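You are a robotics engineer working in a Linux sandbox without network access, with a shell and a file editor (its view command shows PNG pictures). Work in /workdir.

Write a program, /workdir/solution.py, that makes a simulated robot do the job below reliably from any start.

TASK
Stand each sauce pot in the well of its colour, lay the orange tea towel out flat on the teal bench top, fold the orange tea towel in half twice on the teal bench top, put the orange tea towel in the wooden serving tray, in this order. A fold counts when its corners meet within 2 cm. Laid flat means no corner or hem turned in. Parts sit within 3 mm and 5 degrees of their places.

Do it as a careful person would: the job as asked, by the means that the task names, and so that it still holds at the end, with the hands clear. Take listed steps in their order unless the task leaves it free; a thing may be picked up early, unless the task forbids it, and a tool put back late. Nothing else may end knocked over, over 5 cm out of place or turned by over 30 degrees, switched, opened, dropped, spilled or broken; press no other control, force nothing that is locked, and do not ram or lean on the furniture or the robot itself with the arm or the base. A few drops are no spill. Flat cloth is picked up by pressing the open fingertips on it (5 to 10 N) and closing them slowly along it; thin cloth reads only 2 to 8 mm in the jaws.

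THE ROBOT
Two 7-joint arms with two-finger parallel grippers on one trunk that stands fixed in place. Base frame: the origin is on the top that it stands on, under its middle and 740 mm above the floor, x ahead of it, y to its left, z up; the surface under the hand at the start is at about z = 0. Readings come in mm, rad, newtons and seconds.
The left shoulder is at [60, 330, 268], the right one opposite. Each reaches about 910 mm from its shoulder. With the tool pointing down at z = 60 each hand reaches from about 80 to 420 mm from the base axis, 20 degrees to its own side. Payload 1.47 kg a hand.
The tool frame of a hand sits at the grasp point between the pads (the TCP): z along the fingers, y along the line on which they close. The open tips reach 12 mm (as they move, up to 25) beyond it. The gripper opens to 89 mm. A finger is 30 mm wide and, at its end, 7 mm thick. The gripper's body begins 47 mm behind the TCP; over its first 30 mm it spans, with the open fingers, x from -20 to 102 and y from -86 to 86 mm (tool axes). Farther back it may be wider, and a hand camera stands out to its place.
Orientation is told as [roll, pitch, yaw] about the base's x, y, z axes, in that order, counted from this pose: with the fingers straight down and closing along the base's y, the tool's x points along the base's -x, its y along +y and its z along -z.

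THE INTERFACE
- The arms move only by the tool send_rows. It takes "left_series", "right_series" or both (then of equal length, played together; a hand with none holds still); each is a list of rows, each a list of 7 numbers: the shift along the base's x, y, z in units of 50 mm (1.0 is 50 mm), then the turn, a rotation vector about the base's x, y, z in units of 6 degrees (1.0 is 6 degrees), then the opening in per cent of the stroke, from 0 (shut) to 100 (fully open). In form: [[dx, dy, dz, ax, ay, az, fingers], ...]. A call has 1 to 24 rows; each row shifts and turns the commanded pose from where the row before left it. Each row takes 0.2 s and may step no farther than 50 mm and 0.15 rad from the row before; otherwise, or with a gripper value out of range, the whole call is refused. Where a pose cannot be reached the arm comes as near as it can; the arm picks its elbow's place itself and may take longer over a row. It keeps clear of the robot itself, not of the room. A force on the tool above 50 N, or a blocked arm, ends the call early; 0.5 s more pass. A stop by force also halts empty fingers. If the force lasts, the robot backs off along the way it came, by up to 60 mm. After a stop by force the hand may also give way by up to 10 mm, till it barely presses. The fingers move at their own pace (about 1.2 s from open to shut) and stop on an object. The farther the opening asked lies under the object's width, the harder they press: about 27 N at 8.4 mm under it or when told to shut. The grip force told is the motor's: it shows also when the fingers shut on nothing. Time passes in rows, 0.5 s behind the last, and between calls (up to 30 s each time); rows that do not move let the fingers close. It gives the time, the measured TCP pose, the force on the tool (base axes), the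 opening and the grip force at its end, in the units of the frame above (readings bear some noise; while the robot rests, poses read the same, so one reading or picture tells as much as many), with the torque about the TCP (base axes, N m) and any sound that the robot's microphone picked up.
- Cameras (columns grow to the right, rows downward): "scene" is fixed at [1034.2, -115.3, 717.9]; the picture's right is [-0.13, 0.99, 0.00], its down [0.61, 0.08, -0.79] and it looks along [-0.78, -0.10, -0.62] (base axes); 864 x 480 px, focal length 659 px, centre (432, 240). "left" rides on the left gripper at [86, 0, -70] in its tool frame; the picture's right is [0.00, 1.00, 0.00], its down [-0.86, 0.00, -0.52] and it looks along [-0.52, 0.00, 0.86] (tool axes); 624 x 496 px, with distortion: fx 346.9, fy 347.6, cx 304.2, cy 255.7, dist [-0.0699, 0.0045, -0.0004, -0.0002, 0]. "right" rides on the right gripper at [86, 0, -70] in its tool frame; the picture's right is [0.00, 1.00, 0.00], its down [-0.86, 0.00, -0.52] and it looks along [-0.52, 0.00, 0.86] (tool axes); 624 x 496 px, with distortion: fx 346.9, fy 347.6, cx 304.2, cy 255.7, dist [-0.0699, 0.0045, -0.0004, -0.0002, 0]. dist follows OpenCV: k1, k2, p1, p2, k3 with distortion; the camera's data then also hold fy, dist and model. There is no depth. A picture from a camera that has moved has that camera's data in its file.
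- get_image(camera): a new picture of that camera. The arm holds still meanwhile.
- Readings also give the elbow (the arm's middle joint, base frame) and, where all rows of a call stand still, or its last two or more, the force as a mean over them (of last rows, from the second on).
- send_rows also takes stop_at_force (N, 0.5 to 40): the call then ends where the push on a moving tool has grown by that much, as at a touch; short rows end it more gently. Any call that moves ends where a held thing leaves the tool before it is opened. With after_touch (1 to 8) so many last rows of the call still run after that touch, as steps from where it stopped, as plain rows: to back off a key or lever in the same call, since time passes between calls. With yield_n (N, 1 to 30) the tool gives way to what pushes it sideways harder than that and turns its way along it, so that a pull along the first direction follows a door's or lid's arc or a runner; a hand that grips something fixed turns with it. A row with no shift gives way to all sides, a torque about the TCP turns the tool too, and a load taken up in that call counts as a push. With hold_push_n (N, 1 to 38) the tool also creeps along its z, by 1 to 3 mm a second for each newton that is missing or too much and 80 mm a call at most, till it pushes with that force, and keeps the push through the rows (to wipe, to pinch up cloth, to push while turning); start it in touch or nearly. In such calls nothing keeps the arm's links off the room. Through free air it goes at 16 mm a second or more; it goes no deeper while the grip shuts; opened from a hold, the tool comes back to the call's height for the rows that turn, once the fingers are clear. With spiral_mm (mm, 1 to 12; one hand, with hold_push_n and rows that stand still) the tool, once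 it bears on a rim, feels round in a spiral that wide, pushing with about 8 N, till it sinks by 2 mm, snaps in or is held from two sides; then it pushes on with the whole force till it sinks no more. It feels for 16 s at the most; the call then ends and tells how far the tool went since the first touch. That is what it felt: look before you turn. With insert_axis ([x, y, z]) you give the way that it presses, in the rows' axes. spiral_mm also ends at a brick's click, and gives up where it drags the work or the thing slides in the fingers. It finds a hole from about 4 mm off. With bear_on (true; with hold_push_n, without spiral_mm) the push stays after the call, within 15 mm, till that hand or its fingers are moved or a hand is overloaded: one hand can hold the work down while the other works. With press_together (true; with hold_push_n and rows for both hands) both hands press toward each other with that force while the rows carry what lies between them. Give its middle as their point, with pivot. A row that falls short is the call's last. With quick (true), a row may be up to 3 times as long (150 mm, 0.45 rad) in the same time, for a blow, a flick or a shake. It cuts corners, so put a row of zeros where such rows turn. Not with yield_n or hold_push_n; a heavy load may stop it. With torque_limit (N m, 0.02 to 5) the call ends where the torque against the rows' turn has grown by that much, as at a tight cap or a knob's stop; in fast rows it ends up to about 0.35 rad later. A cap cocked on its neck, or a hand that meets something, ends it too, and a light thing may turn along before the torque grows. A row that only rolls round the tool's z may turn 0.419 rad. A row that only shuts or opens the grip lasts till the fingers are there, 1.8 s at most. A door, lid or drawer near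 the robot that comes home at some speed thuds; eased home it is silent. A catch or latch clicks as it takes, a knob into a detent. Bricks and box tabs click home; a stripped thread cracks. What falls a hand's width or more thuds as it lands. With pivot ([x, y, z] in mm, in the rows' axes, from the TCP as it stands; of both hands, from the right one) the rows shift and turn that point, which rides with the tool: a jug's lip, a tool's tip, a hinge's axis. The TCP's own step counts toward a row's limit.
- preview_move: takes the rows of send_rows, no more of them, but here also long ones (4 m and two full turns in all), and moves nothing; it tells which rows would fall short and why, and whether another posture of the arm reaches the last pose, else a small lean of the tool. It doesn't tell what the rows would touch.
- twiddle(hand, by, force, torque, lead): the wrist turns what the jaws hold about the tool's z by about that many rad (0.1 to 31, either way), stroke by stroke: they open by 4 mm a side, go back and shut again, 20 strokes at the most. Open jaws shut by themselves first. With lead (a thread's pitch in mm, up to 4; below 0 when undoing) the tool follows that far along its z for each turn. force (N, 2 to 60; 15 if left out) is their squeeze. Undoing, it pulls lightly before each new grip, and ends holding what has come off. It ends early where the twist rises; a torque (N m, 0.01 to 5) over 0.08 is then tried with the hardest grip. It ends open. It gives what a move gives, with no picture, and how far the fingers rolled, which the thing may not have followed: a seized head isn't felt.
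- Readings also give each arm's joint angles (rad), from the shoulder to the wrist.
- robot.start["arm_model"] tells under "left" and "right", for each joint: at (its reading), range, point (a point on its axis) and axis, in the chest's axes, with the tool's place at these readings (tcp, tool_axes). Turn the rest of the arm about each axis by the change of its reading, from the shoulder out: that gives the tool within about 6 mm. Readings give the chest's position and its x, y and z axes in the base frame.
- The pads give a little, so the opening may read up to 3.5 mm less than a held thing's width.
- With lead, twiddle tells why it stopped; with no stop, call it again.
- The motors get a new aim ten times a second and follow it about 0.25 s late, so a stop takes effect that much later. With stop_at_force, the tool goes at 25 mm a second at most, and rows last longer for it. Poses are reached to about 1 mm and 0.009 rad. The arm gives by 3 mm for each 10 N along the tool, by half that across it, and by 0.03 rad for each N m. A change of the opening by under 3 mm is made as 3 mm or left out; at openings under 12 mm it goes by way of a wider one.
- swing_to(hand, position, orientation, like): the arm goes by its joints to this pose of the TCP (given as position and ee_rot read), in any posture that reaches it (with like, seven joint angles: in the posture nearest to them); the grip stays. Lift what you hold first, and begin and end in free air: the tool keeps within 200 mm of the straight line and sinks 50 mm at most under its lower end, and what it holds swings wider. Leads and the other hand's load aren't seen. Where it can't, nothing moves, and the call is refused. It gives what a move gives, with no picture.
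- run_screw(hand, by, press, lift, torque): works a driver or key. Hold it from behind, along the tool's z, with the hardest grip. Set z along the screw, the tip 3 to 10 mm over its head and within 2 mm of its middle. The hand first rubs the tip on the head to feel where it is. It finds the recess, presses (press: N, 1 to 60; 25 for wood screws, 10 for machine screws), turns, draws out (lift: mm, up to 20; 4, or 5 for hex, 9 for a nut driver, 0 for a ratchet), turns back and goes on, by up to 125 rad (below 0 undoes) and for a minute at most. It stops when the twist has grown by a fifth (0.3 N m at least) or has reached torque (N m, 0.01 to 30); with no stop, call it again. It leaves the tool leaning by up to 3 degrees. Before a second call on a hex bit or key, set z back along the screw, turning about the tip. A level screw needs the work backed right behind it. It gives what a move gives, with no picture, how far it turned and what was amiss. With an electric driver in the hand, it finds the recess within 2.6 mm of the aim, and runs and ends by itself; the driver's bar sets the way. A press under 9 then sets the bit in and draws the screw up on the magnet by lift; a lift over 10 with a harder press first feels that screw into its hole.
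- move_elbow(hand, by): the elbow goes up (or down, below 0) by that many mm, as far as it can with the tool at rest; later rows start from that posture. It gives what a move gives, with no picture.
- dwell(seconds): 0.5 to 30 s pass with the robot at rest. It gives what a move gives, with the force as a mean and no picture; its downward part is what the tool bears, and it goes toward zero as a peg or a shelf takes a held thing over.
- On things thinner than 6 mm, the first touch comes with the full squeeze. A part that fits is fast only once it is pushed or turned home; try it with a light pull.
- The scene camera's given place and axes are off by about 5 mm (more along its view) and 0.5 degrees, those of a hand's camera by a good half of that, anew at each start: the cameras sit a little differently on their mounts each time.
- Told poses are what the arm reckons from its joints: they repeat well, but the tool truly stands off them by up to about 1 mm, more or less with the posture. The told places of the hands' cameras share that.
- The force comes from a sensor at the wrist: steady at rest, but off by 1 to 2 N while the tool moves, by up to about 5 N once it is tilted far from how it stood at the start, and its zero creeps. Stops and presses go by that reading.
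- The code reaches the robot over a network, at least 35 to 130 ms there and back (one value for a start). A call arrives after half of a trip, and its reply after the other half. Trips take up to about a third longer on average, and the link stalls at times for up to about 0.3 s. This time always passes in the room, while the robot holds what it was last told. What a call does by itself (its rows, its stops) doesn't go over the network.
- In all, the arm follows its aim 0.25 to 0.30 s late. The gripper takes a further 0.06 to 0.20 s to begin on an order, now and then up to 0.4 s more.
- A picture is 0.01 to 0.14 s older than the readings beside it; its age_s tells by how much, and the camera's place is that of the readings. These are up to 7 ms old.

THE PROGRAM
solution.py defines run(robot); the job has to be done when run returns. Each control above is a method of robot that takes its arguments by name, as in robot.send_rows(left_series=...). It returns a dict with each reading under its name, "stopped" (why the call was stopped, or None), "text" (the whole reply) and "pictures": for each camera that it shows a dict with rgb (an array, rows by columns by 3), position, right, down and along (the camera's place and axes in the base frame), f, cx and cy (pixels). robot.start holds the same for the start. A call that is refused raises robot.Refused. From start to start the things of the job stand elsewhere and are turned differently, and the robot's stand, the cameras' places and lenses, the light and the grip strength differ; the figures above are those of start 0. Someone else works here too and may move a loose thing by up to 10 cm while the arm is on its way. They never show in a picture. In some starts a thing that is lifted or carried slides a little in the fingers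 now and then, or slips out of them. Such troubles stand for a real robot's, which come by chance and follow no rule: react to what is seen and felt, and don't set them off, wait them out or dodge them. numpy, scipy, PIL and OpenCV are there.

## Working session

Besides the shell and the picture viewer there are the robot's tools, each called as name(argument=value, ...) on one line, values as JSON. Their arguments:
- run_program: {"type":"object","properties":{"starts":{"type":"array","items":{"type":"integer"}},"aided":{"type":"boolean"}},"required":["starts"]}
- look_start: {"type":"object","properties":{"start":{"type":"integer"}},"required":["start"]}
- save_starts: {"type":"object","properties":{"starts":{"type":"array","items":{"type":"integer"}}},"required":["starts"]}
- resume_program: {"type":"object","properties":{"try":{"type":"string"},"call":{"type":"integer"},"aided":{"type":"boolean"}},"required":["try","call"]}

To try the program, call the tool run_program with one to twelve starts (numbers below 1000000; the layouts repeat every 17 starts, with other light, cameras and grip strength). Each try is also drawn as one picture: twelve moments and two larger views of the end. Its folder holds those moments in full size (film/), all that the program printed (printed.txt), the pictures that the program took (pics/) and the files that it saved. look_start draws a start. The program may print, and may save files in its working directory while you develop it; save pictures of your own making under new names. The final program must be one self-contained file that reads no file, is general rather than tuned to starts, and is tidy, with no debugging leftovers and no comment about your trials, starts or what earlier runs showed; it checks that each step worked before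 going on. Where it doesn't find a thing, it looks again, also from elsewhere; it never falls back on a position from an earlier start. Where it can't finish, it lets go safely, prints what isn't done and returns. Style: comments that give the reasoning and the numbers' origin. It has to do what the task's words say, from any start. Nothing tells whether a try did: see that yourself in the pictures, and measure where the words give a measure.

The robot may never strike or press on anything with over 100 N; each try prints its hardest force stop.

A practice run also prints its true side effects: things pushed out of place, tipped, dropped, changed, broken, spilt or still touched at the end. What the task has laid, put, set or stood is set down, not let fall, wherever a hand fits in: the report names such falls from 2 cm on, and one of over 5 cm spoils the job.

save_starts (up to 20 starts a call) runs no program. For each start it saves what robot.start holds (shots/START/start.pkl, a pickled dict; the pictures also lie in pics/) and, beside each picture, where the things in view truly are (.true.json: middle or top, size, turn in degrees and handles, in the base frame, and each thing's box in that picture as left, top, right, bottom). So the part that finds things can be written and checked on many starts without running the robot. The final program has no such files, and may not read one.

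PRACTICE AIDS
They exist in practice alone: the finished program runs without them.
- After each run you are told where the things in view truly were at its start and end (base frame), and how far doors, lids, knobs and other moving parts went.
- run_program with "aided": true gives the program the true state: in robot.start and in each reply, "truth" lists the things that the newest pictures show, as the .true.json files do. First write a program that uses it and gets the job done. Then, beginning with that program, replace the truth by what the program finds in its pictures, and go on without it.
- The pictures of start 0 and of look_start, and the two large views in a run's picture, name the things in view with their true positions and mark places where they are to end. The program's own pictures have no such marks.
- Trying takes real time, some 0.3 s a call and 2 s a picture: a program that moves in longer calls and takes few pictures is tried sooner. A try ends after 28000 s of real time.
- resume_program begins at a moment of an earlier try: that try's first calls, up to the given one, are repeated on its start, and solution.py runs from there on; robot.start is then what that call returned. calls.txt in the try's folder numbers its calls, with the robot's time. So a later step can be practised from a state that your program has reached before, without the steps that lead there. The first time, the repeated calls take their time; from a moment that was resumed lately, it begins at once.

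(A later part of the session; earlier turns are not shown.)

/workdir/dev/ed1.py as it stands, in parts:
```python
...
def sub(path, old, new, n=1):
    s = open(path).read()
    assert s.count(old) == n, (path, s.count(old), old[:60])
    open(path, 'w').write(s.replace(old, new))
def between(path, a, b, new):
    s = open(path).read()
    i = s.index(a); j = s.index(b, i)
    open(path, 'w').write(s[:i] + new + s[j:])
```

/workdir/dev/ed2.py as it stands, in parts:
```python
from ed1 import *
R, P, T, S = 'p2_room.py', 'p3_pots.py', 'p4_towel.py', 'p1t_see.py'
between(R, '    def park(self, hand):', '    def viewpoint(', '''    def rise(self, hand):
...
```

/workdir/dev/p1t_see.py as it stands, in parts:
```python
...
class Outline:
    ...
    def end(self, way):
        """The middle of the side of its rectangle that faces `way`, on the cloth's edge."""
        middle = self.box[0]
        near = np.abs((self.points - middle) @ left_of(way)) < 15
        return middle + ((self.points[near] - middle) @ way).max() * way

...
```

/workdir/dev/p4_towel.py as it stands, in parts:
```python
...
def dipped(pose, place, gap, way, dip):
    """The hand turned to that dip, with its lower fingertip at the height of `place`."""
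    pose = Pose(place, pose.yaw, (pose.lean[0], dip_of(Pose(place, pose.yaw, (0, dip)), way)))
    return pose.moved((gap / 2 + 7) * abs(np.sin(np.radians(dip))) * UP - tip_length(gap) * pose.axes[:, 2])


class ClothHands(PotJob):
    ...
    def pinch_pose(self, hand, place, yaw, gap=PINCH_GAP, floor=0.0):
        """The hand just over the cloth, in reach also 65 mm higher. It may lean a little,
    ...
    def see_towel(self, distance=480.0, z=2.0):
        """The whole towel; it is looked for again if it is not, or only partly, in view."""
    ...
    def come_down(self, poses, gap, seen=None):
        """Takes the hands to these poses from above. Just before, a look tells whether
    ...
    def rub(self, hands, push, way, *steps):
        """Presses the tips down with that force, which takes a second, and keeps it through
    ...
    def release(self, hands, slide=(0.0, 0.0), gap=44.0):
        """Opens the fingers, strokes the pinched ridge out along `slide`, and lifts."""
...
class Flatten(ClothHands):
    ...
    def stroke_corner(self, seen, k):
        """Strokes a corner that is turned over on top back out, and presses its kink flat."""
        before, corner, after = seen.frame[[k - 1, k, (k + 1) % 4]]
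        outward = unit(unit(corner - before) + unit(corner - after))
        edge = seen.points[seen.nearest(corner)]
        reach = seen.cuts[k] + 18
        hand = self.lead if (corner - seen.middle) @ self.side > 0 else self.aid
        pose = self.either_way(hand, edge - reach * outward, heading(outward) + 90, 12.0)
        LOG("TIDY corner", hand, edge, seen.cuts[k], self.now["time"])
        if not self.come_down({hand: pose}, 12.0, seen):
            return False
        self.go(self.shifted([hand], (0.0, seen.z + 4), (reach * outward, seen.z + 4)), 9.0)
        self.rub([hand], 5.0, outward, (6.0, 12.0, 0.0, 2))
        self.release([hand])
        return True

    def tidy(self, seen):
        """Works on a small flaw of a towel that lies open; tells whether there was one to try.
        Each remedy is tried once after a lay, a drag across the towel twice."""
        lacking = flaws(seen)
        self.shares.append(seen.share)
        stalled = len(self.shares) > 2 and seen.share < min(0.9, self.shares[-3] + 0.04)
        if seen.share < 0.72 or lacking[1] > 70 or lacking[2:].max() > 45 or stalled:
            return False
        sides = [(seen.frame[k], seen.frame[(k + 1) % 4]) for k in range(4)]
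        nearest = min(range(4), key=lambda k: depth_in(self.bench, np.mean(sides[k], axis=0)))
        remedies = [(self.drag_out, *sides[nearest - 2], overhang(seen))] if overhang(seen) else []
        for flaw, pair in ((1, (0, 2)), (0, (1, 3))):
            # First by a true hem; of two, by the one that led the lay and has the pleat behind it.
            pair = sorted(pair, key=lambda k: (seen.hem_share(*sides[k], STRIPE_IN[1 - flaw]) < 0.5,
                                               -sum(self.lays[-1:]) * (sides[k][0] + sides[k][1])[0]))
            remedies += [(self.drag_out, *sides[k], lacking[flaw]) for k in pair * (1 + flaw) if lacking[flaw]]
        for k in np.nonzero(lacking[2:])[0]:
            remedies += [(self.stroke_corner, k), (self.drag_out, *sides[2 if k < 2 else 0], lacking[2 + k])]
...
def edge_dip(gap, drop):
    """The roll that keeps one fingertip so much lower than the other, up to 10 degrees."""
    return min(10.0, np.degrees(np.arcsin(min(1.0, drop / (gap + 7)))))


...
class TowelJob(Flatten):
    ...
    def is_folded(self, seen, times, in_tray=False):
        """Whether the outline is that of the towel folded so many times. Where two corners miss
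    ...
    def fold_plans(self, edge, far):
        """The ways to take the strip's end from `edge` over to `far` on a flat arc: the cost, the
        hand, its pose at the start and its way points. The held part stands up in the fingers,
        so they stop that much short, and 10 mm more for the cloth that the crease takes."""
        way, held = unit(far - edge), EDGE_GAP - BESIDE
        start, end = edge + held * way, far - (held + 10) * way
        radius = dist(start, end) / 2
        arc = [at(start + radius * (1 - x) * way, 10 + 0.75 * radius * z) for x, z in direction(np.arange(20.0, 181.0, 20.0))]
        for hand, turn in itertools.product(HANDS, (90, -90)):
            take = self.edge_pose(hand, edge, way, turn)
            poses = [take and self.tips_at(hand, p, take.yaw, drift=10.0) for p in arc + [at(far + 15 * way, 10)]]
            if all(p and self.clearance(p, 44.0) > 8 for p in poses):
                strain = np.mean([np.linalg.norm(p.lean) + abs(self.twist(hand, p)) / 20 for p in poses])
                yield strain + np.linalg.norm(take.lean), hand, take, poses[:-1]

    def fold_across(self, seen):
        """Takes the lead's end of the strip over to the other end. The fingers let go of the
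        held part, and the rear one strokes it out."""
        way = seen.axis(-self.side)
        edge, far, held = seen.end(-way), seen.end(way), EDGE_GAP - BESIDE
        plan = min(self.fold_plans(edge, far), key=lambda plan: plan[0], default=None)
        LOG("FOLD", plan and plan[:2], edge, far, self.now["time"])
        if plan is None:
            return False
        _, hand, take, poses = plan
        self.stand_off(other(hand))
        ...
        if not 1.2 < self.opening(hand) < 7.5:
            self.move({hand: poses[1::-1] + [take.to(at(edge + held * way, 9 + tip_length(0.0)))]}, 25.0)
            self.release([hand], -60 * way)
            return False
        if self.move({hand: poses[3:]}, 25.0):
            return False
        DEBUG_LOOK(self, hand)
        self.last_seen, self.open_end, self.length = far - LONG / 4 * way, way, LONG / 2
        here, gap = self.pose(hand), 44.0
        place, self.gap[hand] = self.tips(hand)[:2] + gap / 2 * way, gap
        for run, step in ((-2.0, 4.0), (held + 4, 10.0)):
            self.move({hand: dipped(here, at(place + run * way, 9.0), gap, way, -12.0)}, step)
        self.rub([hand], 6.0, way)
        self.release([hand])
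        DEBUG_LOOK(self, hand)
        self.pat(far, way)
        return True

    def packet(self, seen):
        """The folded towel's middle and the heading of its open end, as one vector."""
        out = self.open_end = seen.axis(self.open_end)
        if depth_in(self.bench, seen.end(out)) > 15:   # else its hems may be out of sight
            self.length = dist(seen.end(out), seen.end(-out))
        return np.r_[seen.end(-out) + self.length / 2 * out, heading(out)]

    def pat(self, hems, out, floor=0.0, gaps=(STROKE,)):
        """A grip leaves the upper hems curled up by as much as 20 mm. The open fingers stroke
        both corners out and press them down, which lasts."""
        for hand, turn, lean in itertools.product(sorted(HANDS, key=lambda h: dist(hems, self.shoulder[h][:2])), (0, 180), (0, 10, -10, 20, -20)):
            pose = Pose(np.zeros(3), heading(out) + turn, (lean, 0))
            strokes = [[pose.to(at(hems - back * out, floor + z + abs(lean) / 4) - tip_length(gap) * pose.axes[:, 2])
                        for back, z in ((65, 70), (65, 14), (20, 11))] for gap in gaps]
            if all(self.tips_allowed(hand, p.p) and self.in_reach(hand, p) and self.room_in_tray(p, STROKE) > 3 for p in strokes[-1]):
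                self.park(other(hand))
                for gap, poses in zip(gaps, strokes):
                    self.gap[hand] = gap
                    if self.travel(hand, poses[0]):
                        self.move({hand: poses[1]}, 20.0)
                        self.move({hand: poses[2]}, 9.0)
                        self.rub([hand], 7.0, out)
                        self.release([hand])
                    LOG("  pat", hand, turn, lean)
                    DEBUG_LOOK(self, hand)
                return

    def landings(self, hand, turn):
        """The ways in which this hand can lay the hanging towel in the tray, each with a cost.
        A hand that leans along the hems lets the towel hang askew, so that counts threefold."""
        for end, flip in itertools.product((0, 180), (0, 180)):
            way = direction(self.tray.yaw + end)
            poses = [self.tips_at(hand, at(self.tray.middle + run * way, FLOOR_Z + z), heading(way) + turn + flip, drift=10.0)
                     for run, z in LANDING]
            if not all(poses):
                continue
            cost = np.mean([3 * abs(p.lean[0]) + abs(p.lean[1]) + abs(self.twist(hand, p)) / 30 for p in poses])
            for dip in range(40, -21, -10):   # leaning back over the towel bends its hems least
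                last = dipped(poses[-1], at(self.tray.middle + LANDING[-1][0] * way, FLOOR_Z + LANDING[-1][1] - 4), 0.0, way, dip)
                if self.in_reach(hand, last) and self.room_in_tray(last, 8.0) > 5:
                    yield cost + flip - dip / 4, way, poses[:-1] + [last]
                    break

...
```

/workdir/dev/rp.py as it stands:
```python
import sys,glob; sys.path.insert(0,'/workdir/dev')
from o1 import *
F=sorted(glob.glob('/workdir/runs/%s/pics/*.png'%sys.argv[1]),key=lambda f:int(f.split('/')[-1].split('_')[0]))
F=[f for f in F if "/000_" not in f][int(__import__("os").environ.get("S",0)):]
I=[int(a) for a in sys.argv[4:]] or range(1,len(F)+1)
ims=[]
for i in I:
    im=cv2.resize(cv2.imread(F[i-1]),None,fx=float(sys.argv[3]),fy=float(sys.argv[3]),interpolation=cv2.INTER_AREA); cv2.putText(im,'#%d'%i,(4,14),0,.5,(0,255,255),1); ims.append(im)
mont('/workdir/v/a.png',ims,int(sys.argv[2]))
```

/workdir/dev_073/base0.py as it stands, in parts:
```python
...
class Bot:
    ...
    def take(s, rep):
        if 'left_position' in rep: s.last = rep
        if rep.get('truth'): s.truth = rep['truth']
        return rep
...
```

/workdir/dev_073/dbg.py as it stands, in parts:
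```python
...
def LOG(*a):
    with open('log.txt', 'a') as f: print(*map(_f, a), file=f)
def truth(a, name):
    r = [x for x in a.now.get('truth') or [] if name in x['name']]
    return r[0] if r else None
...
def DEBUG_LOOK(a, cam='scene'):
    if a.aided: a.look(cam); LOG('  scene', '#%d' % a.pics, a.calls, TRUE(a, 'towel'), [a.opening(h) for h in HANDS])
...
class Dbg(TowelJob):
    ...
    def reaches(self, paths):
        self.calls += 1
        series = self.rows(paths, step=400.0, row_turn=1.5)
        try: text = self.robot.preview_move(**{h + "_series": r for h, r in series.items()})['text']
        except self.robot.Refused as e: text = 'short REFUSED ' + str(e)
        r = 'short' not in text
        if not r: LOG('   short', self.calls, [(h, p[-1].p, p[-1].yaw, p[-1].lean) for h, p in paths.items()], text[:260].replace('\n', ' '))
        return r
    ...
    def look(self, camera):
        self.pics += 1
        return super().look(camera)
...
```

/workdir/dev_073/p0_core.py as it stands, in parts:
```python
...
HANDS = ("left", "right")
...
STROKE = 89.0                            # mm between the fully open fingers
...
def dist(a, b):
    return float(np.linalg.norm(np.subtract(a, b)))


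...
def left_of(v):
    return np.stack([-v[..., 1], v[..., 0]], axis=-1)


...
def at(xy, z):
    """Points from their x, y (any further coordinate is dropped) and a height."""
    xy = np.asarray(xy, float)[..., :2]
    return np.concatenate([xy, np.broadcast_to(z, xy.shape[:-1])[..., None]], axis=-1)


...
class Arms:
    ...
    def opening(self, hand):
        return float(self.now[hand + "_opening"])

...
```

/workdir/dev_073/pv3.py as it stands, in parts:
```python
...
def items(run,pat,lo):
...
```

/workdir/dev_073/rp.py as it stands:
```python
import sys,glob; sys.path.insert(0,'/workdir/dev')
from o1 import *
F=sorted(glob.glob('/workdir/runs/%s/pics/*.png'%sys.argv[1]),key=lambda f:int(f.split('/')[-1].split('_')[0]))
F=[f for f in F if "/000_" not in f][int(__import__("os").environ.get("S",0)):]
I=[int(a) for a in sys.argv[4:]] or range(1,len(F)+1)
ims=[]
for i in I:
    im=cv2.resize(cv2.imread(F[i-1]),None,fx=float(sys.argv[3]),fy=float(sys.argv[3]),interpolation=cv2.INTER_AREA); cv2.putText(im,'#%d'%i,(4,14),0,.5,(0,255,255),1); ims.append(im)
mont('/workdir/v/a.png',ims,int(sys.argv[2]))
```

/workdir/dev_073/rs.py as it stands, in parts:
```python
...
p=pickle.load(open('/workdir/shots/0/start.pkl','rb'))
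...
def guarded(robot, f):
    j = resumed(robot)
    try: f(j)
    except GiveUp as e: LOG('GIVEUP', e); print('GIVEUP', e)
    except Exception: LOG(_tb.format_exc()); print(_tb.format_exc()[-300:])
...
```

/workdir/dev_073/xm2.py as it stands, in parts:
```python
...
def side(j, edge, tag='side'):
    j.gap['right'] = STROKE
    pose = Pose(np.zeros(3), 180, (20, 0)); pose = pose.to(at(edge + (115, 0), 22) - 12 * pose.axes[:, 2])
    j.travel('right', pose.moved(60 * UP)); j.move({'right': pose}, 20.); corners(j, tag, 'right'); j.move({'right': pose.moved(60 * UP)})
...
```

```bash
cd /workdir; cp -r dev dev_074; cd dev; python3 - <<'E'
from ed1 import *
P='p4_towel.py'
sub(P,"""        so they stop that much short, and 10 mm more for the cloth that the crease takes.\"\"\"""","""        so they stop that much short, and 7 mm more for the cloth that the crease takes.\"\"\"""")
sub(P,"far - (held + 10) * way","far - (held + 7) * way")
between(P,"        here, gap = self.pose(hand), 44.0\n","    def packet(self, seen):",'''        self.release([hand])
        DEBUG_LOOK(self, hand)
        for back, aside, drop in ((107.0, 0.0, 3.5), (100.0, 45.0, 1.5)):
            self.unroll(hand, far - back * way + aside * self.side[1] * left_of(way), way, take.yaw, drop)
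            DEBUG_LOOK(self, hand)
        return True

    def unroll(self, hand, pin, way, yaw, drop):
        """The grip leaves the held end curled up. One fingertip pins all layers behind the curl,
        so that none is dragged. The other, higher by `drop`, strokes it out as the hand
        opens, and at last presses it down, which lasts."""
        gaps = np.linspace(12.0, STROKE, 14)
        spot = pin + gaps[0] / 2 * way
        pose = self.pinch_pose(hand, spot, yaw, gaps[0])
        if self.come_down({hand: pose and dipped(pose, at(spot, 12), gaps[0], -way, edge_dip(gaps[0], drop))}, gaps[0]):
            steps = [((b - a) / 2, b, -edge_dip(b, drop), 1) for a, b in zip(gaps, gaps[1:])]
            self.rub([hand], 7.0, way, *steps, (0.0, STROKE, 0.5, 3), (0.0, STROKE, 0.5, 3))
        self.release([hand])

''')
between(P,"    def pat(self, hems","    def landings(self",'')
sub(P,'''Takes the lead's end of the strip over to the other end. The fingers let go of the
        held part, and the rear one strokes it out."""''','''Takes the lead's end of the strip over to the other end, and strokes it out there: in
        the middle, and near the corners."""''')
sub('dbg.py',"[(h, p[-1].p, p[-1].yaw, p[-1].lean) for h, p in paths.items()]","[(h, q.p, q.yaw, q.lean) for h, p in paths.items() for q in [p if isinstance(p, Pose) else p[-1]]]")
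E
cat ed1.py; grep -n "def packet" -B22 -A10 p4_towel.py; cat > x1.py <<'E'
def corners(j, tag='', cam='scene'):
    j.look(cam); t = truth(j, 'towel'); C = t and np.array(t['own_corners'])
    LOG('C', tag, '#%d' % j.pics, C, t and t['top_z'], 'spread', t and max(dist(a, b) for a in C for b in C), [j.opening(h) for h in HANDS], j.now['time'])
def exp(j):
    j.last_seen = j.middle
    LOG('fold', j.fold_across(j.see_towel(460., 5.)))
    seen = j.see_towel(330., 8.); LOG(j.is_folded(seen, 2)); corners(j, 'end')
def run(robot): guarded(robot, exp)
E
cd ..; python3 dev/rs.py dev/x1.py 033_start35:510
```

```text
import re
def sub(path, old, new, n=1):
    s = open(path).read()
    assert s.count(old) == n, (path, s.count(old), old[:60])
    open(path, 'w').write(s.replace(old, new))
def between(path, a, b, new):
    s = open(path).read()
    i = s.index(a); j = s.index(b, i)
    open(path, 'w').write(s[:i] + new + s[j:])
802-            return False
803-        DEBUG_LOOK(self, hand)
804-        self.last_seen, self.open_end, self.length = far - LONG / 4 * way, way, LONG / 2
805-        self.release([hand])
806-        DEBUG_LOOK(self, hand)
807-        for back, aside, drop in ((107.0, 0.0, 3.5), (100.0, 45.0, 1.5)):
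808-            self.unroll(hand, far - back * way + aside * self.side[1] * left_of(way), way, take.yaw, drop)
809-            DEBUG_LOOK(self, hand)
810-        return True
811-
812-    def unroll(self, hand, pin, way, yaw, drop):
813-        """The grip leaves the held end curled up. One fingertip pins all layers behind the curl,
814-        so that none is dragged. The other, higher by `drop`, strokes it out as the hand
815-        opens, and at last presses it down, which lasts."""
816-        gaps = np.linspace(12.0, STROKE, 14)
817-        spot = pin + gaps[0] / 2 * way
818-        pose = self.pinch_pose(hand, spot, yaw, gaps[0])
819-        if self.come_down({hand: pose and dipped(pose, at(spot, 12), gaps[0], -way, edge_dip(gaps[0], drop))}, gaps[0]):
820-            steps = [((b - a) / 2, b, -edge_dip(b, drop), 1) for a, b in zip(gaps, gaps[1:])]
821-            self.rub([hand], 7.0, way, *steps, (0.0, STROKE, 0.5, 3), (0.0, STROKE, 0.5, 3))
822-        self.release([hand])
823-
824:    def packet(self, seen):
825-        """The folded towel's middle and the heading of its open end, as one vector."""
826-        out = self.open_end = seen.axis(self.open_end)
827-        if depth_in(self.bench, seen.end(out)) > 15:   # else its hems may be out of sight
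828-            self.length = dist(seen.end(out), seen.end(-out))
829-        return np.r_[seen.end(-out) + self.length / 2 * out, heading(out)]
830-
831-    def landings(self, hand, turn):
832-        """The ways in which this hand can lay the hanging towel in the tray, each with a cost.
833-        A hand that leans along the hems lets the towel hang askew, so that counts threefold."""
834-        for end, flip in itertools.product((0, 180), (0, 180)):
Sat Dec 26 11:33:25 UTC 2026
033_start35 ['320', '510.1', 's', 'get_image']
```

resume_program(try="033_start35", call=320, aided=true)

```text
start 35: the program ran to its end; ended at 573 s after 42 calls; force stops 0; side effects: none; picture: runs/075_start35/film.png
truly, at the start (base frame, mm): wooden serving tray middle [299.0, 352.0, 16.0], turned -164.0 degrees; chilli sauce pot middle [142.0, -191.0, 30.0], turned -109.0 degrees; garlic sauce pot middle [49.0, 97.0, 30.0], turned -7.0 degrees; mint sauce pot middle [134.0, 53.0, 30.0], turned 180.0 degrees; mango sauce pot middle [367.0, 42.0, 30.0], turned 150.0 degrees; orange tea towel middle [406.0, -228.0, 25.0], its own corners [[474.0, -292.0, 16.0], [384.0, -271.0, 1.0], [428.0, -193.0, 27.0], [475.0, -288.0, 44.0]], 19% lying open; teal bench top top [200.0, 100.0, 0.0], turned 90.0 degrees; serving tray top [290.0, 381.0, 6.0], turned -164.0 degrees
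truly, at the end (base frame, mm): wooden serving tray middle [299.0, 351.0, 16.0], turned -164.0 degrees; garlic sauce pot middle [358.0, 238.0, 36.0], turned -22.0 degrees; mint sauce pot middle [311.0, 224.0, 36.0], turned -129.0 degrees; mango sauce pot middle [264.0, 211.0, 36.0], turned -161.0 degrees; orange tea towel middle [357.0, -142.0, 5.0], its own corners [[416.0, -41.0, 1.0], [416.0, -57.0, 12.0], [415.0, -42.0, 9.0], [420.0, -48.0, 1.0]], 26% lying open; teal bench top top [200.0, 100.0, 0.0], turned 90.0 degrees; serving tray top [290.0, 381.0, 6.0], turned -164.0 degrees
```

```bash
cd /workdir; cat runs/075*/log.txt | cut -c1-260; python3 dev/rp.py 075_start35 3 0.75
```

```text
area 1 [365,-248] 19.6 0.109
  pic #1 right t 510 (0.502 ([353,-247] 90.3 [402,149]) [396,141] [402,143] [1.53,3.54,1.51,3.67] 1) {15 [[414,-46,1],[415,-441,1],[419,-447,2],[418,-56,1]] 0.5}
FOLD (2.55 right) [354,-447] [352,-48] 510
  balance 56/1.50:-0.00(17) 52/1.50:-0.03(18) 46/1.51:-0.01(17) 38/1.52:0.11(17) 35/1.48:-0.00(18) 30/1.48:0.16(18) 25/1.42:0.20(18) 20/1.35:-0.05(18) 16/1.37:-0.73(18)
  pinch ((right [359,-402,2] 180 10)) 537
   OFF 17 right [354,-400,32] [359,-404,41] 180 [-0.4,-3.38]
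  lifted 5.1
  scene #3 20 {37 [[415,-46,1],[410,-116,17],[415,-114,19],[417,-54,2]] 0.27} (39.7 5.1)
  scene #4 23 {24 [[415,-46,1],[410,-71,22],[413,-48,14],[419,-53,1]] 0.27} (39.7 44)
  scene #5 29 {23 [[415,-45,1],[416,-64,14],[414,-46,11],[420,-52,1]] 0.27} (39.7 88.8)
   STOP 34 stopped in row 3 (right hand): the held thing left the tool; the commanded pose is now the measured one
  scene #6 36 {24 [[416,-41,1],[416,-57,12],[415,-42,9],[420,-48,1]] 0.26} (39.7 88.3)
fold True
  pic #7 right t 571 (0.249 ([353,-143] 92.5 [205,145]) [198,138] [204,143] [3.4,5.6,1.4,2.0] 1) {24 [[416,-41,1],[416,-57,12],[415,-42,9],[420,-48,1]] 0.26}
  packet [1.71,2.2] [12.7,0.7] 5.62 0.765
False
C end #8 [[416,-41,1],[416,-57,12],[415,-42,9],[420,-48,1]] 24 spread 19.4 (39.7 88.3) 571
```

View /workdir/v/a.png

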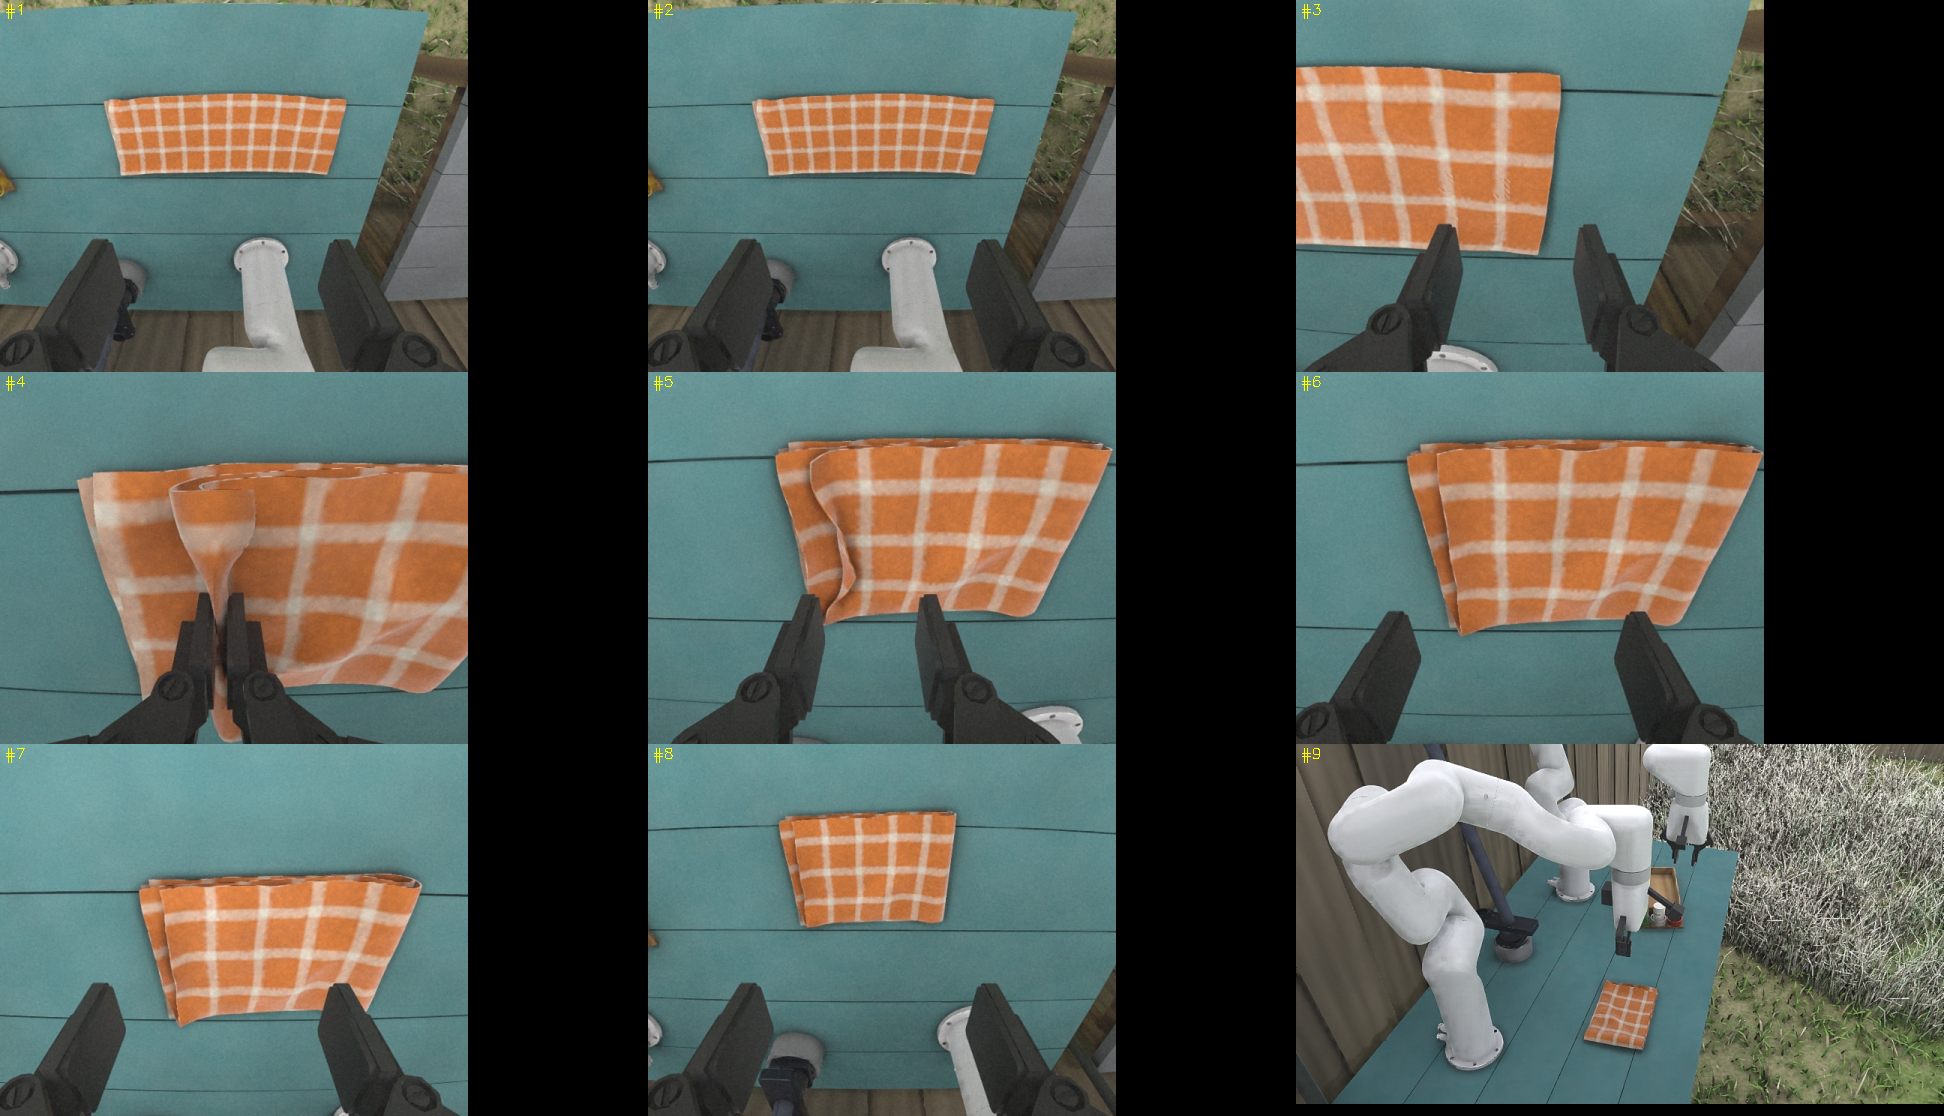

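```bash
cd /workdir; grep -h -E "^SPREAD|^FOLD|  lifted" runs/07[34]_*/log.txt -H | sed 's/runs.//; s/.log.txt//' | cut -c1-140; cat dev/tp.py; python3 dev/tp.py 073; python3 dev/tp.py 074
```

```text
073_start55:SPREAD 2 (5 17) [[428,-187,3],[422,-576,18],[425,-586,4],[425,-190,1]]
073_start55:FOLD () [362,-585] [361,-187] 907
073_start55:FOLD () [362,-585] [362,-187] 910
073_start55:FOLD () [362,-585] [362,-187] 910
073_start56:SPREAD 2 (10 8) [[345,-452,1],[384,-58,1],[388,-51,3],[352,-446,5]]
073_start56:FOLD ((11 right 174)) [281,-436] [324,-38] 416
073_start56:SPREAD 3 (69) [[395,-67,8],[392,-5,2],[396,2,4],[395,-54,21]]
073_start56:SPREAD 2 (9 9) [[390,-53,8],[348,-445,2],[345,-453,1],[387,-57,1]]
073_start56:FOLD ((11 right 175)) [284,-443] [321,-42] 921
073_start58:SPREAD 2 (5 8) [[406,-169,1],[407,-562,8],[412,-567,12],[408,-172,5]]
073_start58:FOLD ((2.35 right 180)) [346,-567] [344,-170] 773
073_start58:SPREAD 3 (9) [[406,-173,1],[407,-174,8],[408,-169,6],[410,-177,2]]
073_start58:SPREAD 4 (15) [[452,-38,16],[439,-46,18],[447,-46,19],[451,-43,19]]
073_start60:SPREAD 2 (73 8) [[412,-57,1],[410,-448,8],[406,-454,5],[360,-108,1]]
073_start60:FOLD ((2.55 right 180)) [343,-451] [346,-56] 621
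073_start60:SPREAD 3 (86) [[405,-32,1],[406,-16,1],[397,-12,8],[354,-84,1]]
073_start60:SPREAD 4 (87) [[287,502,7],[287,516,7],[279,513,10],[283,429,7]]
073_start64:SPREAD 2 (25 5) [[359,-121,5],[358,-515,1],[363,-515,3],[353,-145,3]]
073_start64:FOLD ((5.78 right 180)) [294,-521] [296,-122] 1100
073_start64:SPREAD 3 (30) [[357,-105,4],[353,-112,29],[358,-107,21],[357,-124,2]]
073_start65:SPREAD 2 (4 8) [[417,-580,4],[417,-183,1],[423,-181,6],[420,-578,6]]
073_start65:FOLD ((2.33 right 180)) [354,-580] [358,-178] 884
073_start65:SPREAD 3 (9) [[425,-183,7],[420,-187,1],[425,-185,4],[425,-184,6]]
073_start65:SPREAD 4 (8) [[299,-55,14],[303,-53,7],[301,-57,12],[298,-56,12]]
073_start67:SPREAD 2 (6 6) [[407,-549,1],[407,-156,10],[409,-156,16],[411,-551,5]]
073_start67:FOLD ((2.36 right 180)) [343,-551] [341,-153] 643
073_start67:SPREAD 3 (18) [[410,-173,8],[414,-164,4],[417,-163,6],[412,-155,7]]
073_start67:SPREAD 4 (20) [[212,137,14],[208,120,11],[206,119,14],[209,117,15]]
074_start68:SPREAD 2 (2 10) [[442,-235,3],[393,-626,4],[400,-633,1],[442,-236,1]]
074_start68:FOLD (2.29 right) [333,-622] [378,-227] 631
074_start68:  lifted 12.2
074_start68:FOLD (2.3 right) [331,-637] [375,-245] 664
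074_start68:  lifted 3.6
074_start74:SPREAD 2 (10 6) [[383,-163,1],[413,-557,1],[416,-562,2],[383,-168,10]]
074_start74:FOLD (2.37 right) [351,-564] [320,-172] 1058
074_start74:  lifted 4.4
074_start77:SPREAD 2 (4 5) [[407,-477,1],[410,-78,1],[412,-82,2],[410,-477,4]]
074_start77:FOLD (2.5 right) [346,-476] [343,-74] 860
074_start77:  lifted 4
074_start77:SPREAD 3 (21) [[398,-76,13],[406,-87,1],[408,-91,2],[403,-71,2]]
074_start77:SPREAD 4 (18) [[290,519,17],[296,511,7],[299,511,8],[285,523,8]]
074_start81:SPREAD 2 (2 8) [[405,-147,2],[406,-542,3],[399,-545,1],[404,-145,1]]
074_start81:FOLD (2.39 right) [337,-540] [336,-143] 875
074_start81:  lifted 4.4
074_start83:SPREAD 2 (3 11) [[415,-568,7],[414,-184,3],[413,-173,1],[413,-570,7]]
074_start83:FOLD (2.32 right) [350,-569] [349,-177] 876
074_start83:  lifted 3.7
074_start83:SPREAD 3 (6) [[412,-178,5],[416,-181,2],[414,-177,1],[415,-180,5]]
074_start83:SPREAD 4 (11) [[324,414,23],[325,414,16],[324,416,16],[330,411,24]]
import sys,glob,re; sys.path.insert(0,'/workdir/dev')
from o1 import *
np.set_printoptions(precision=1,suppress=True)
for d in sorted(sum((glob.glob('/workdir/runs/%s_*'%r) for r in sys.argv[1:]),[])):
    L=open(d+'/log.txt').read().split('\n')
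    F=sorted((f for f in glob.glob(d+'/pics/*.png') if '/000_' not in f),key=lambda f:int(f.split('/')[-1].split('_')[0]))
    for i,l in enumerate(L):
        if not l.startswith('  pic '): continue
        m=re.search(r't (\S+) \((\S+) ',l); t=re.search(r'(\[\[.*?\]\])',l)
        if not (m and t): continue
        C=np.array(json.loads(t.group(1)),float); f=F[int(re.search(r'#(\d+)',l).group(1))-1]; sh=float(m.group(2))
        sp=max(dist(p,q) for p in C for q in C)
        if L[i+1].startswith('STATE 1'):
            o=Outline(View(load(f)),BENCH,FAR); mid,_,size=o.box; al=o.axis(np.array([0,-1.])); out=[]
            for sign in (-1,1):
                rim=o.points[(o.points-mid)@al*sign>size[0]/2-60]; ac=(rim-mid)@left_of(al)
                spot=mid+sign*(size[0]/2-18)*al+(ac.min()+ac.max())/2*left_of(al)
                s=np.arange(-16.,17); P=spot+s[:,None,None]*left_of(al)-sign*np.arange(-8,40,2)[:,None]*al
                pale=ndimage.uniform_filter1d(o.view.sample(o.view.pale,at(P,2.)).mean(1),11)
                out.append((s[pale.argmax()],round(float(np.ptp(pale)),2)))
            S=next((x for x in L[i:] if x.startswith('SPREAD 2')),'')
            print(d[-11:],'flat',out,S[:100])
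        elif .2<sh<.3 and sp<100 and np.ptp(C[:,2])<40:
            intray=C[:,2].min()>5.5 and 'STATE' not in L[i+1]
            v=View(load(f)); c=C.mean(0)
            b=re.search(r'\((\[.*?\]) (\S+) (\[.*?\])\)',l); bm=np.array(json.loads(b.group(1)),float)
            o=Outline(v,rectangle(bm,float(b.group(2)),np.array([228.,182])),None,14.) if intray else Outline(v,BENCH,FAR,8.)
            if not o.found: continue
            k=np.linalg.norm(o.frame-c[:2],axis=1).argmin(); fr=o.frame
            a,n=unit(fr[k^1]-fr[k]),unit(fr[3-k]-fr[k])
            sc,org,ax=o.weave(fr[k],a,n,(-6,-3,0,3,6),16,((13,100),(9,90)))
            print(d[-11:],m.group(1),'tray' if intray else '    ','spread %.0f'%sp,'box',o.box[2],o.spans.min(1),o.spans.max(1),'cut %.0f'%o.cuts.max(),'face %.2f'%o.face(),'top %.2f'%sc,np.array([a,n])@(org-fr[k]),'true',[tuple(int(x) for x in np.r_[np.array([a,n])@(p[:2]-fr[k]),p[2]]) for p in C])
073_start55 flat [(np.float64(-2.0), 0.21), (np.float64(-1.0), 0.24)] SPREAD 2 (5 17) [[428,-187,3],[422,-576,18],[425,-586,4],[425,-190,1]]
073_start56 flat [(np.float64(6.0), 0.22), (np.float64(6.0), 0.21)] SPREAD 2 (10 8) [[345,-452,1],[384,-58,1],[388,-51,3],[352,-446,5]]
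073_start56 470      spread 69 box [188.4 150.1] [180.7 140. ] [187.4 148.4] cut 17 face 0.69 top 0.61 [17.6  9.5] true [(68, 11, 8), (8, 23, 2), (0, 20, 4), (56, 13, 21)]
073_start56 503      spread 74 box [197.8 175.7] [187.5 145.2] [196.6 161. ] cut 27 face 0.54 top 0.30 [-10.8   6.9] true [(83, 25, 8), (17, 38, 1), (10, 36, 3), (64, 21, 13)]
073_start56 513      spread 74 box [200.7 162.6] [193.7 142.7] [200.2 159.3] cut 14 face 0.51 top 0.35 [-2.5  3.7] true [(89, 22, 8), (22, 33, 1), (15, 30, 3), (70, 17, 13)]
073_start56 flat [(np.float64(-4.0), 0.21), (np.float64(-1.0), 0.24)] SPREAD 2 (9 9) [[390,-53,8],[348,-445,2],[345,-453,1],[387,-57,1]]
073_start58 flat [(np.float64(5.0), 0.2), (np.float64(7.0), 0.2)] SPREAD 2 (5 8) [[406,-169,1],[407,-562,8],[412,-567,12],[408,-172,5]]
073_start58 824      spread 9 box [196.9 142.8] [193.7 133.6] [196.6 141.8] cut 7 face 0.87 top 0.90 [-0.2  6. ] true [(1, 3, 1), (2, 2, 8), (-2, 1, 6), (5, 0, 2)]
073_start58 867      spread 14 box [175.4 147.6] [153.2 140. ] [172.7 144.8] cut 9 face 0.82 top 0.87 [14.7 13.5] true [(-9, 16, -11), (-12, 12, 2), (-17, 13, -1), (-9, 12, -4)]
073_start58 924 tray spread 15 box [184.6 139.7] [175.4 127.7] [184.4 134.9] cut 3 face 0.91 top 0.91 [-0.9  4.4] true [(0, 10, 16), (10, 0, 18), (2, 1, 19), (0, 5, 19)]
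073_start60 flat [(np.float64(-1.0), 0.2), (np.float64(-3.0), 0.23)] SPREAD 2 (73 8) [[412,-57,1],[410,-448,8],[406,-454,5],[360,-108,1]]
073_start60 670      spread 86 box [202.5 143.5] [196.5 134.4] [202.5 138.4] cut 8 face 0.87 top 0.86 [-4.  8.] true [(20, 6, 1), (4, 5, 1), (0, 14, 8), (72, 57, 1)]
073_start60 724      spread 87 box [175.6 140.9] [171.4 133.5] [174.8 138. ] cut 10 face 0.87 top 0.90 [7.9 6.1] true [(-4, 6, 1), (-22, 6, 1), (-25, 14, 5), (47, 58, 1)]
073_start60 754      spread 82 box [163.5 141. ] [162.  133.5] [163.5 138.3] cut 11 face 0.88 top 0.89 [-4.  4.] true [(-13, 5, -6), (-26, 4, -15), (-31, 12, -11), (35, 56, 1)]
073_start64 flat [(np.float64(6.0), 0.18), (np.float64(4.0), 0.21)] SPREAD 2 (25 5) [[359,-121,5],[358,-515,1],[363,-515,3],[353,-145,3]]
073_start64 1145      spread 30 box [201.8 148.4] [194.2 133.8] [200.9 145.9] cut 9 face 0.79 top 0.82 [-0.5 10. ] true [(3, 9, 4), (10, 14, 29), (5, 8, 21), (22, 10, 2)]
073_start64 1154      spread 30 box [201.6 148.4] [195.5 132.7] [200.  146.4] cut 8 face 0.79 top 0.82 [-2.6  9.9] true [(3, 9, 4), (9, 13, 29), (5, 8, 21), (22, 10, 2)]
073_start65 flat [(np.float64(4.0), 0.22), (np.float64(6.0), 0.21)] SPREAD 2 (4 8) [[417,-580,4],[417,-183,1],[423,-181,6],[420,-578,6]]
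073_start65 934      spread 9 box [204.  145.5] [201. 138.] [204.  145.5] cut 6 face 0.90 top 0.91 [8. 6.] true [(4, 3, 7), (8, 8, 1), (6, 3, 4), (5, 3, 6)]
073_start65 967      spread 17 box [179.2 148.1] [175.6 139.7] [176.6 145. ] cut 6 face 0.86 top 0.91 [-14.3   9.6] true [(-20, 5, 5), (-14, 11, -10), (-19, 6, 0), (-20, 5, 3)]
073_start65 1010 tray spread 8 box [183.1 141.1] [175.3 130. ] [181.8 138.3] cut 3 face 0.91 top 0.91 [-7. 10.] true [(-10, 4, 14), (-10, 9, 7), (-13, 5, 12), (-10, 3, 12)]
073_start67 356      spread 79 box [256.  135.8] [165.6  54.9] [255. 125.] cut 59 face 0.21 top 0.17 [  8.2 -12. ] true [(54, 44, 3), (0, 81, 1), (49, 27, 4), (79, 86, 1)]
073_start67 357      spread 79 box [207.8 157.7] [122.7  80.9] [184.4 150.5] cut 35 face 0.25 top 0.50 [-5.8  1.7] true [(25, 60, 3), (1, 0, 1), (11, 72, 4), (69, 39, 1)]
073_start67 flat [(np.float64(5.0), 0.23), (np.float64(6.0), 0.22)] SPREAD 2 (6 6) [[407,-549,1],[407,-156,10],[409,-156,16],[411,-551,5]]
073_start67 690      spread 18 box [202.2 143.8] [189.6 136.6] [199.6 140.9] cut 5 face 0.74 top 0.84 [16.2 11.7] true [(18, 10, 8), (9, 6, 4), (8, 3, 6), (0, 9, 7)]
073_start67 729      spread 19 box [180.9 143.1] [177.8 136.6] [178.6 141.1] cut 6 face 0.81 top 0.87 [-4.3 11.9] true [(-5, 5, 8), (-14, 1, -2), (-16, 0, 0), (-23, 3, 1)]
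073_start67 739      spread 21 box [174.9 144.8] [172.6 138.1] [172.6 142.4] cut 5 face 0.83 top 0.87 [-10.3  13.8] true [(-11, 6, 9), (-20, 4, -5), (-22, 1, -3), (-28, 4, -4)]
073_start67 783 tray spread 20 box [193.5 139.4] [164.6 125.9] [190.7 137.2] cut 18 face 0.67 top 0.81 [16.4  9.4] true [(22, 2, 14), (5, 0, 11), (4, -2, 14), (2, 0, 15)]
074_start68 flat [(np.float64(-2.0), 0.21), (np.float64(-2.0), 0.23)] SPREAD 2 (2 10) [[442,-235,3],[393,-626,4],[400,-633,1],[442,-236,1]]
074_start68 712      spread 23 box [213.2 142.4] [201.2 134.5] [204.1 140.8] cut 7 face 0.72 top 0.49 [3.  5.6] true [(30, -1, 3), (8, 0, 3), (27, 3, 6), (31, -1, 1)]
074_start68 714      spread 23 box [212.9 139.7] [162.9 101.4] [200.8 138.8] cut 5 face 0.65 top 0.34 [4.6 3.3] true [(29, -4, 3), (7, -2, 3), (25, 0, 6), (30, -4, 1)]
074_start74 flat [(np.float64(7.0), 0.2), (np.float64(4.0), 0.2)] SPREAD 2 (10 6) [[383,-163,1],[413,-557,1],[416,-562,2],[383,-168,10]]
074_start74 1103      spread 19 box [201.7 154.2] [198.2 141.3] [201.2 148.8] cut 9 face 0.74 top 0.88 [8.5 9.6] true [(11, 7, 1), (23, 7, 16), (6, 13, 9), (16, 4, 5)]
074_start74 1107      spread 19 box [206.3 150. ] [156.3 103.8] [205.9 147. ] cut 154 face 0.70 top 0.86 [6.4 9.7] true [(9, 3, 1), (21, 4, 16), (4, 9, 9), (14, 0, 5)]
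074_start77 flat [(np.float64(4.0), 0.23), (np.float64(5.0), 0.2)] SPREAD 2 (4 5) [[407,-477,1],[410,-78,1],[412,-82,2],[410,-477,4]]
074_start77 908      spread 21 box [206.2 147.4] [202.5 140. ] [205.6 143.9] cut 5 face 0.85 top 0.84 [ 7.8 16.1] true [(7, 19, 13), (18, 11, 1), (22, 9, 2), (2, 14, 2)]
074_start77 940      spread 22 box [181.6 145.1] [180.  137.5] [181.5 141. ] cut 6 face 0.86 top 0.84 [-14.  16.] true [(-16, 15, 13), (-5, 7, 1), (0, 5, 2), (-21, 10, 3)]
074_start77 968      spread 21 box [176.8 144. ] [174. 138.] [176.5 142.5] cut 6 face 0.87 top 0.86 [16. 16.] true [(-23, 15, 11), (-12, 7, 0), (-7, 5, 1), (-27, 10, 0)]
074_start77 1011 tray spread 18 box [184.2 143.7] [176.7 124.9] [183.9 130.9] cut 9 face 0.81 top 0.80 [-2.9 11.3] true [(-7, 7, 17), (2, 9, 7), (4, 6, 8), (-13, 8, 8)]
074_start81 flat [(np.float64(-4.0), 0.2), (np.float64(-3.0), 0.23)] SPREAD 2 (2 8) [[405,-147,2],[406,-542,3],[399,-545,1],[404,-145,1]]
074_start81 921      spread 22 box [205.4 146. ] [198.6 138.5] [202.5 144. ] cut 8 face 0.73 top 0.62 [10.3  3.2] true [(18, 4, 3), (0, 9, 4), (20, 8, 12), (16, 5, 1)]
074_start81 925      spread 22 box [204.8 147.4] [171.4 137.4] [204.5 144.4] cut 257 face 0.63 top 0.36 [6.4 5.5] true [(20, 1, 3), (1, 6, 4), (21, 5, 12), (18, 2, 1)]
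074_start83 flat [(np.float64(-1.0), 0.2), (np.float64(-3.0), 0.19)] SPREAD 2 (3 11) [[415,-568,7],[414,-184,3],[413,-173,1],[413,-570,7]]
074_start83 923      spread 6 box [196.2 142.5] [192.4 133. ] [195. 141.] cut 5 face 0.89 top 0.89 [6. 0.] true [(1, 7, 5), (4, 3, 2), (0, 5, 1), (3, 4, 5)]
074_start83 953      spread 12 box [174. 141.] [171.  132.5] [174.  140.7] cut 4 face 0.87 top 0.89 [-16.   0.] true [(-21, 6, 0), (-16, 3, -6), (-19, 4, -10), (-20, 4, 2)]
074_start83 1018 tray spread 11 box [181.9 133.2] [170.6 120.9] [179.6 131.2] cut 6 face 0.75 top 0.78 [ 1.2 -3.8] true [(-5, 5, 23), (-4, 4, 16), (-7, 4, 16), (0, 0, 24)]
```

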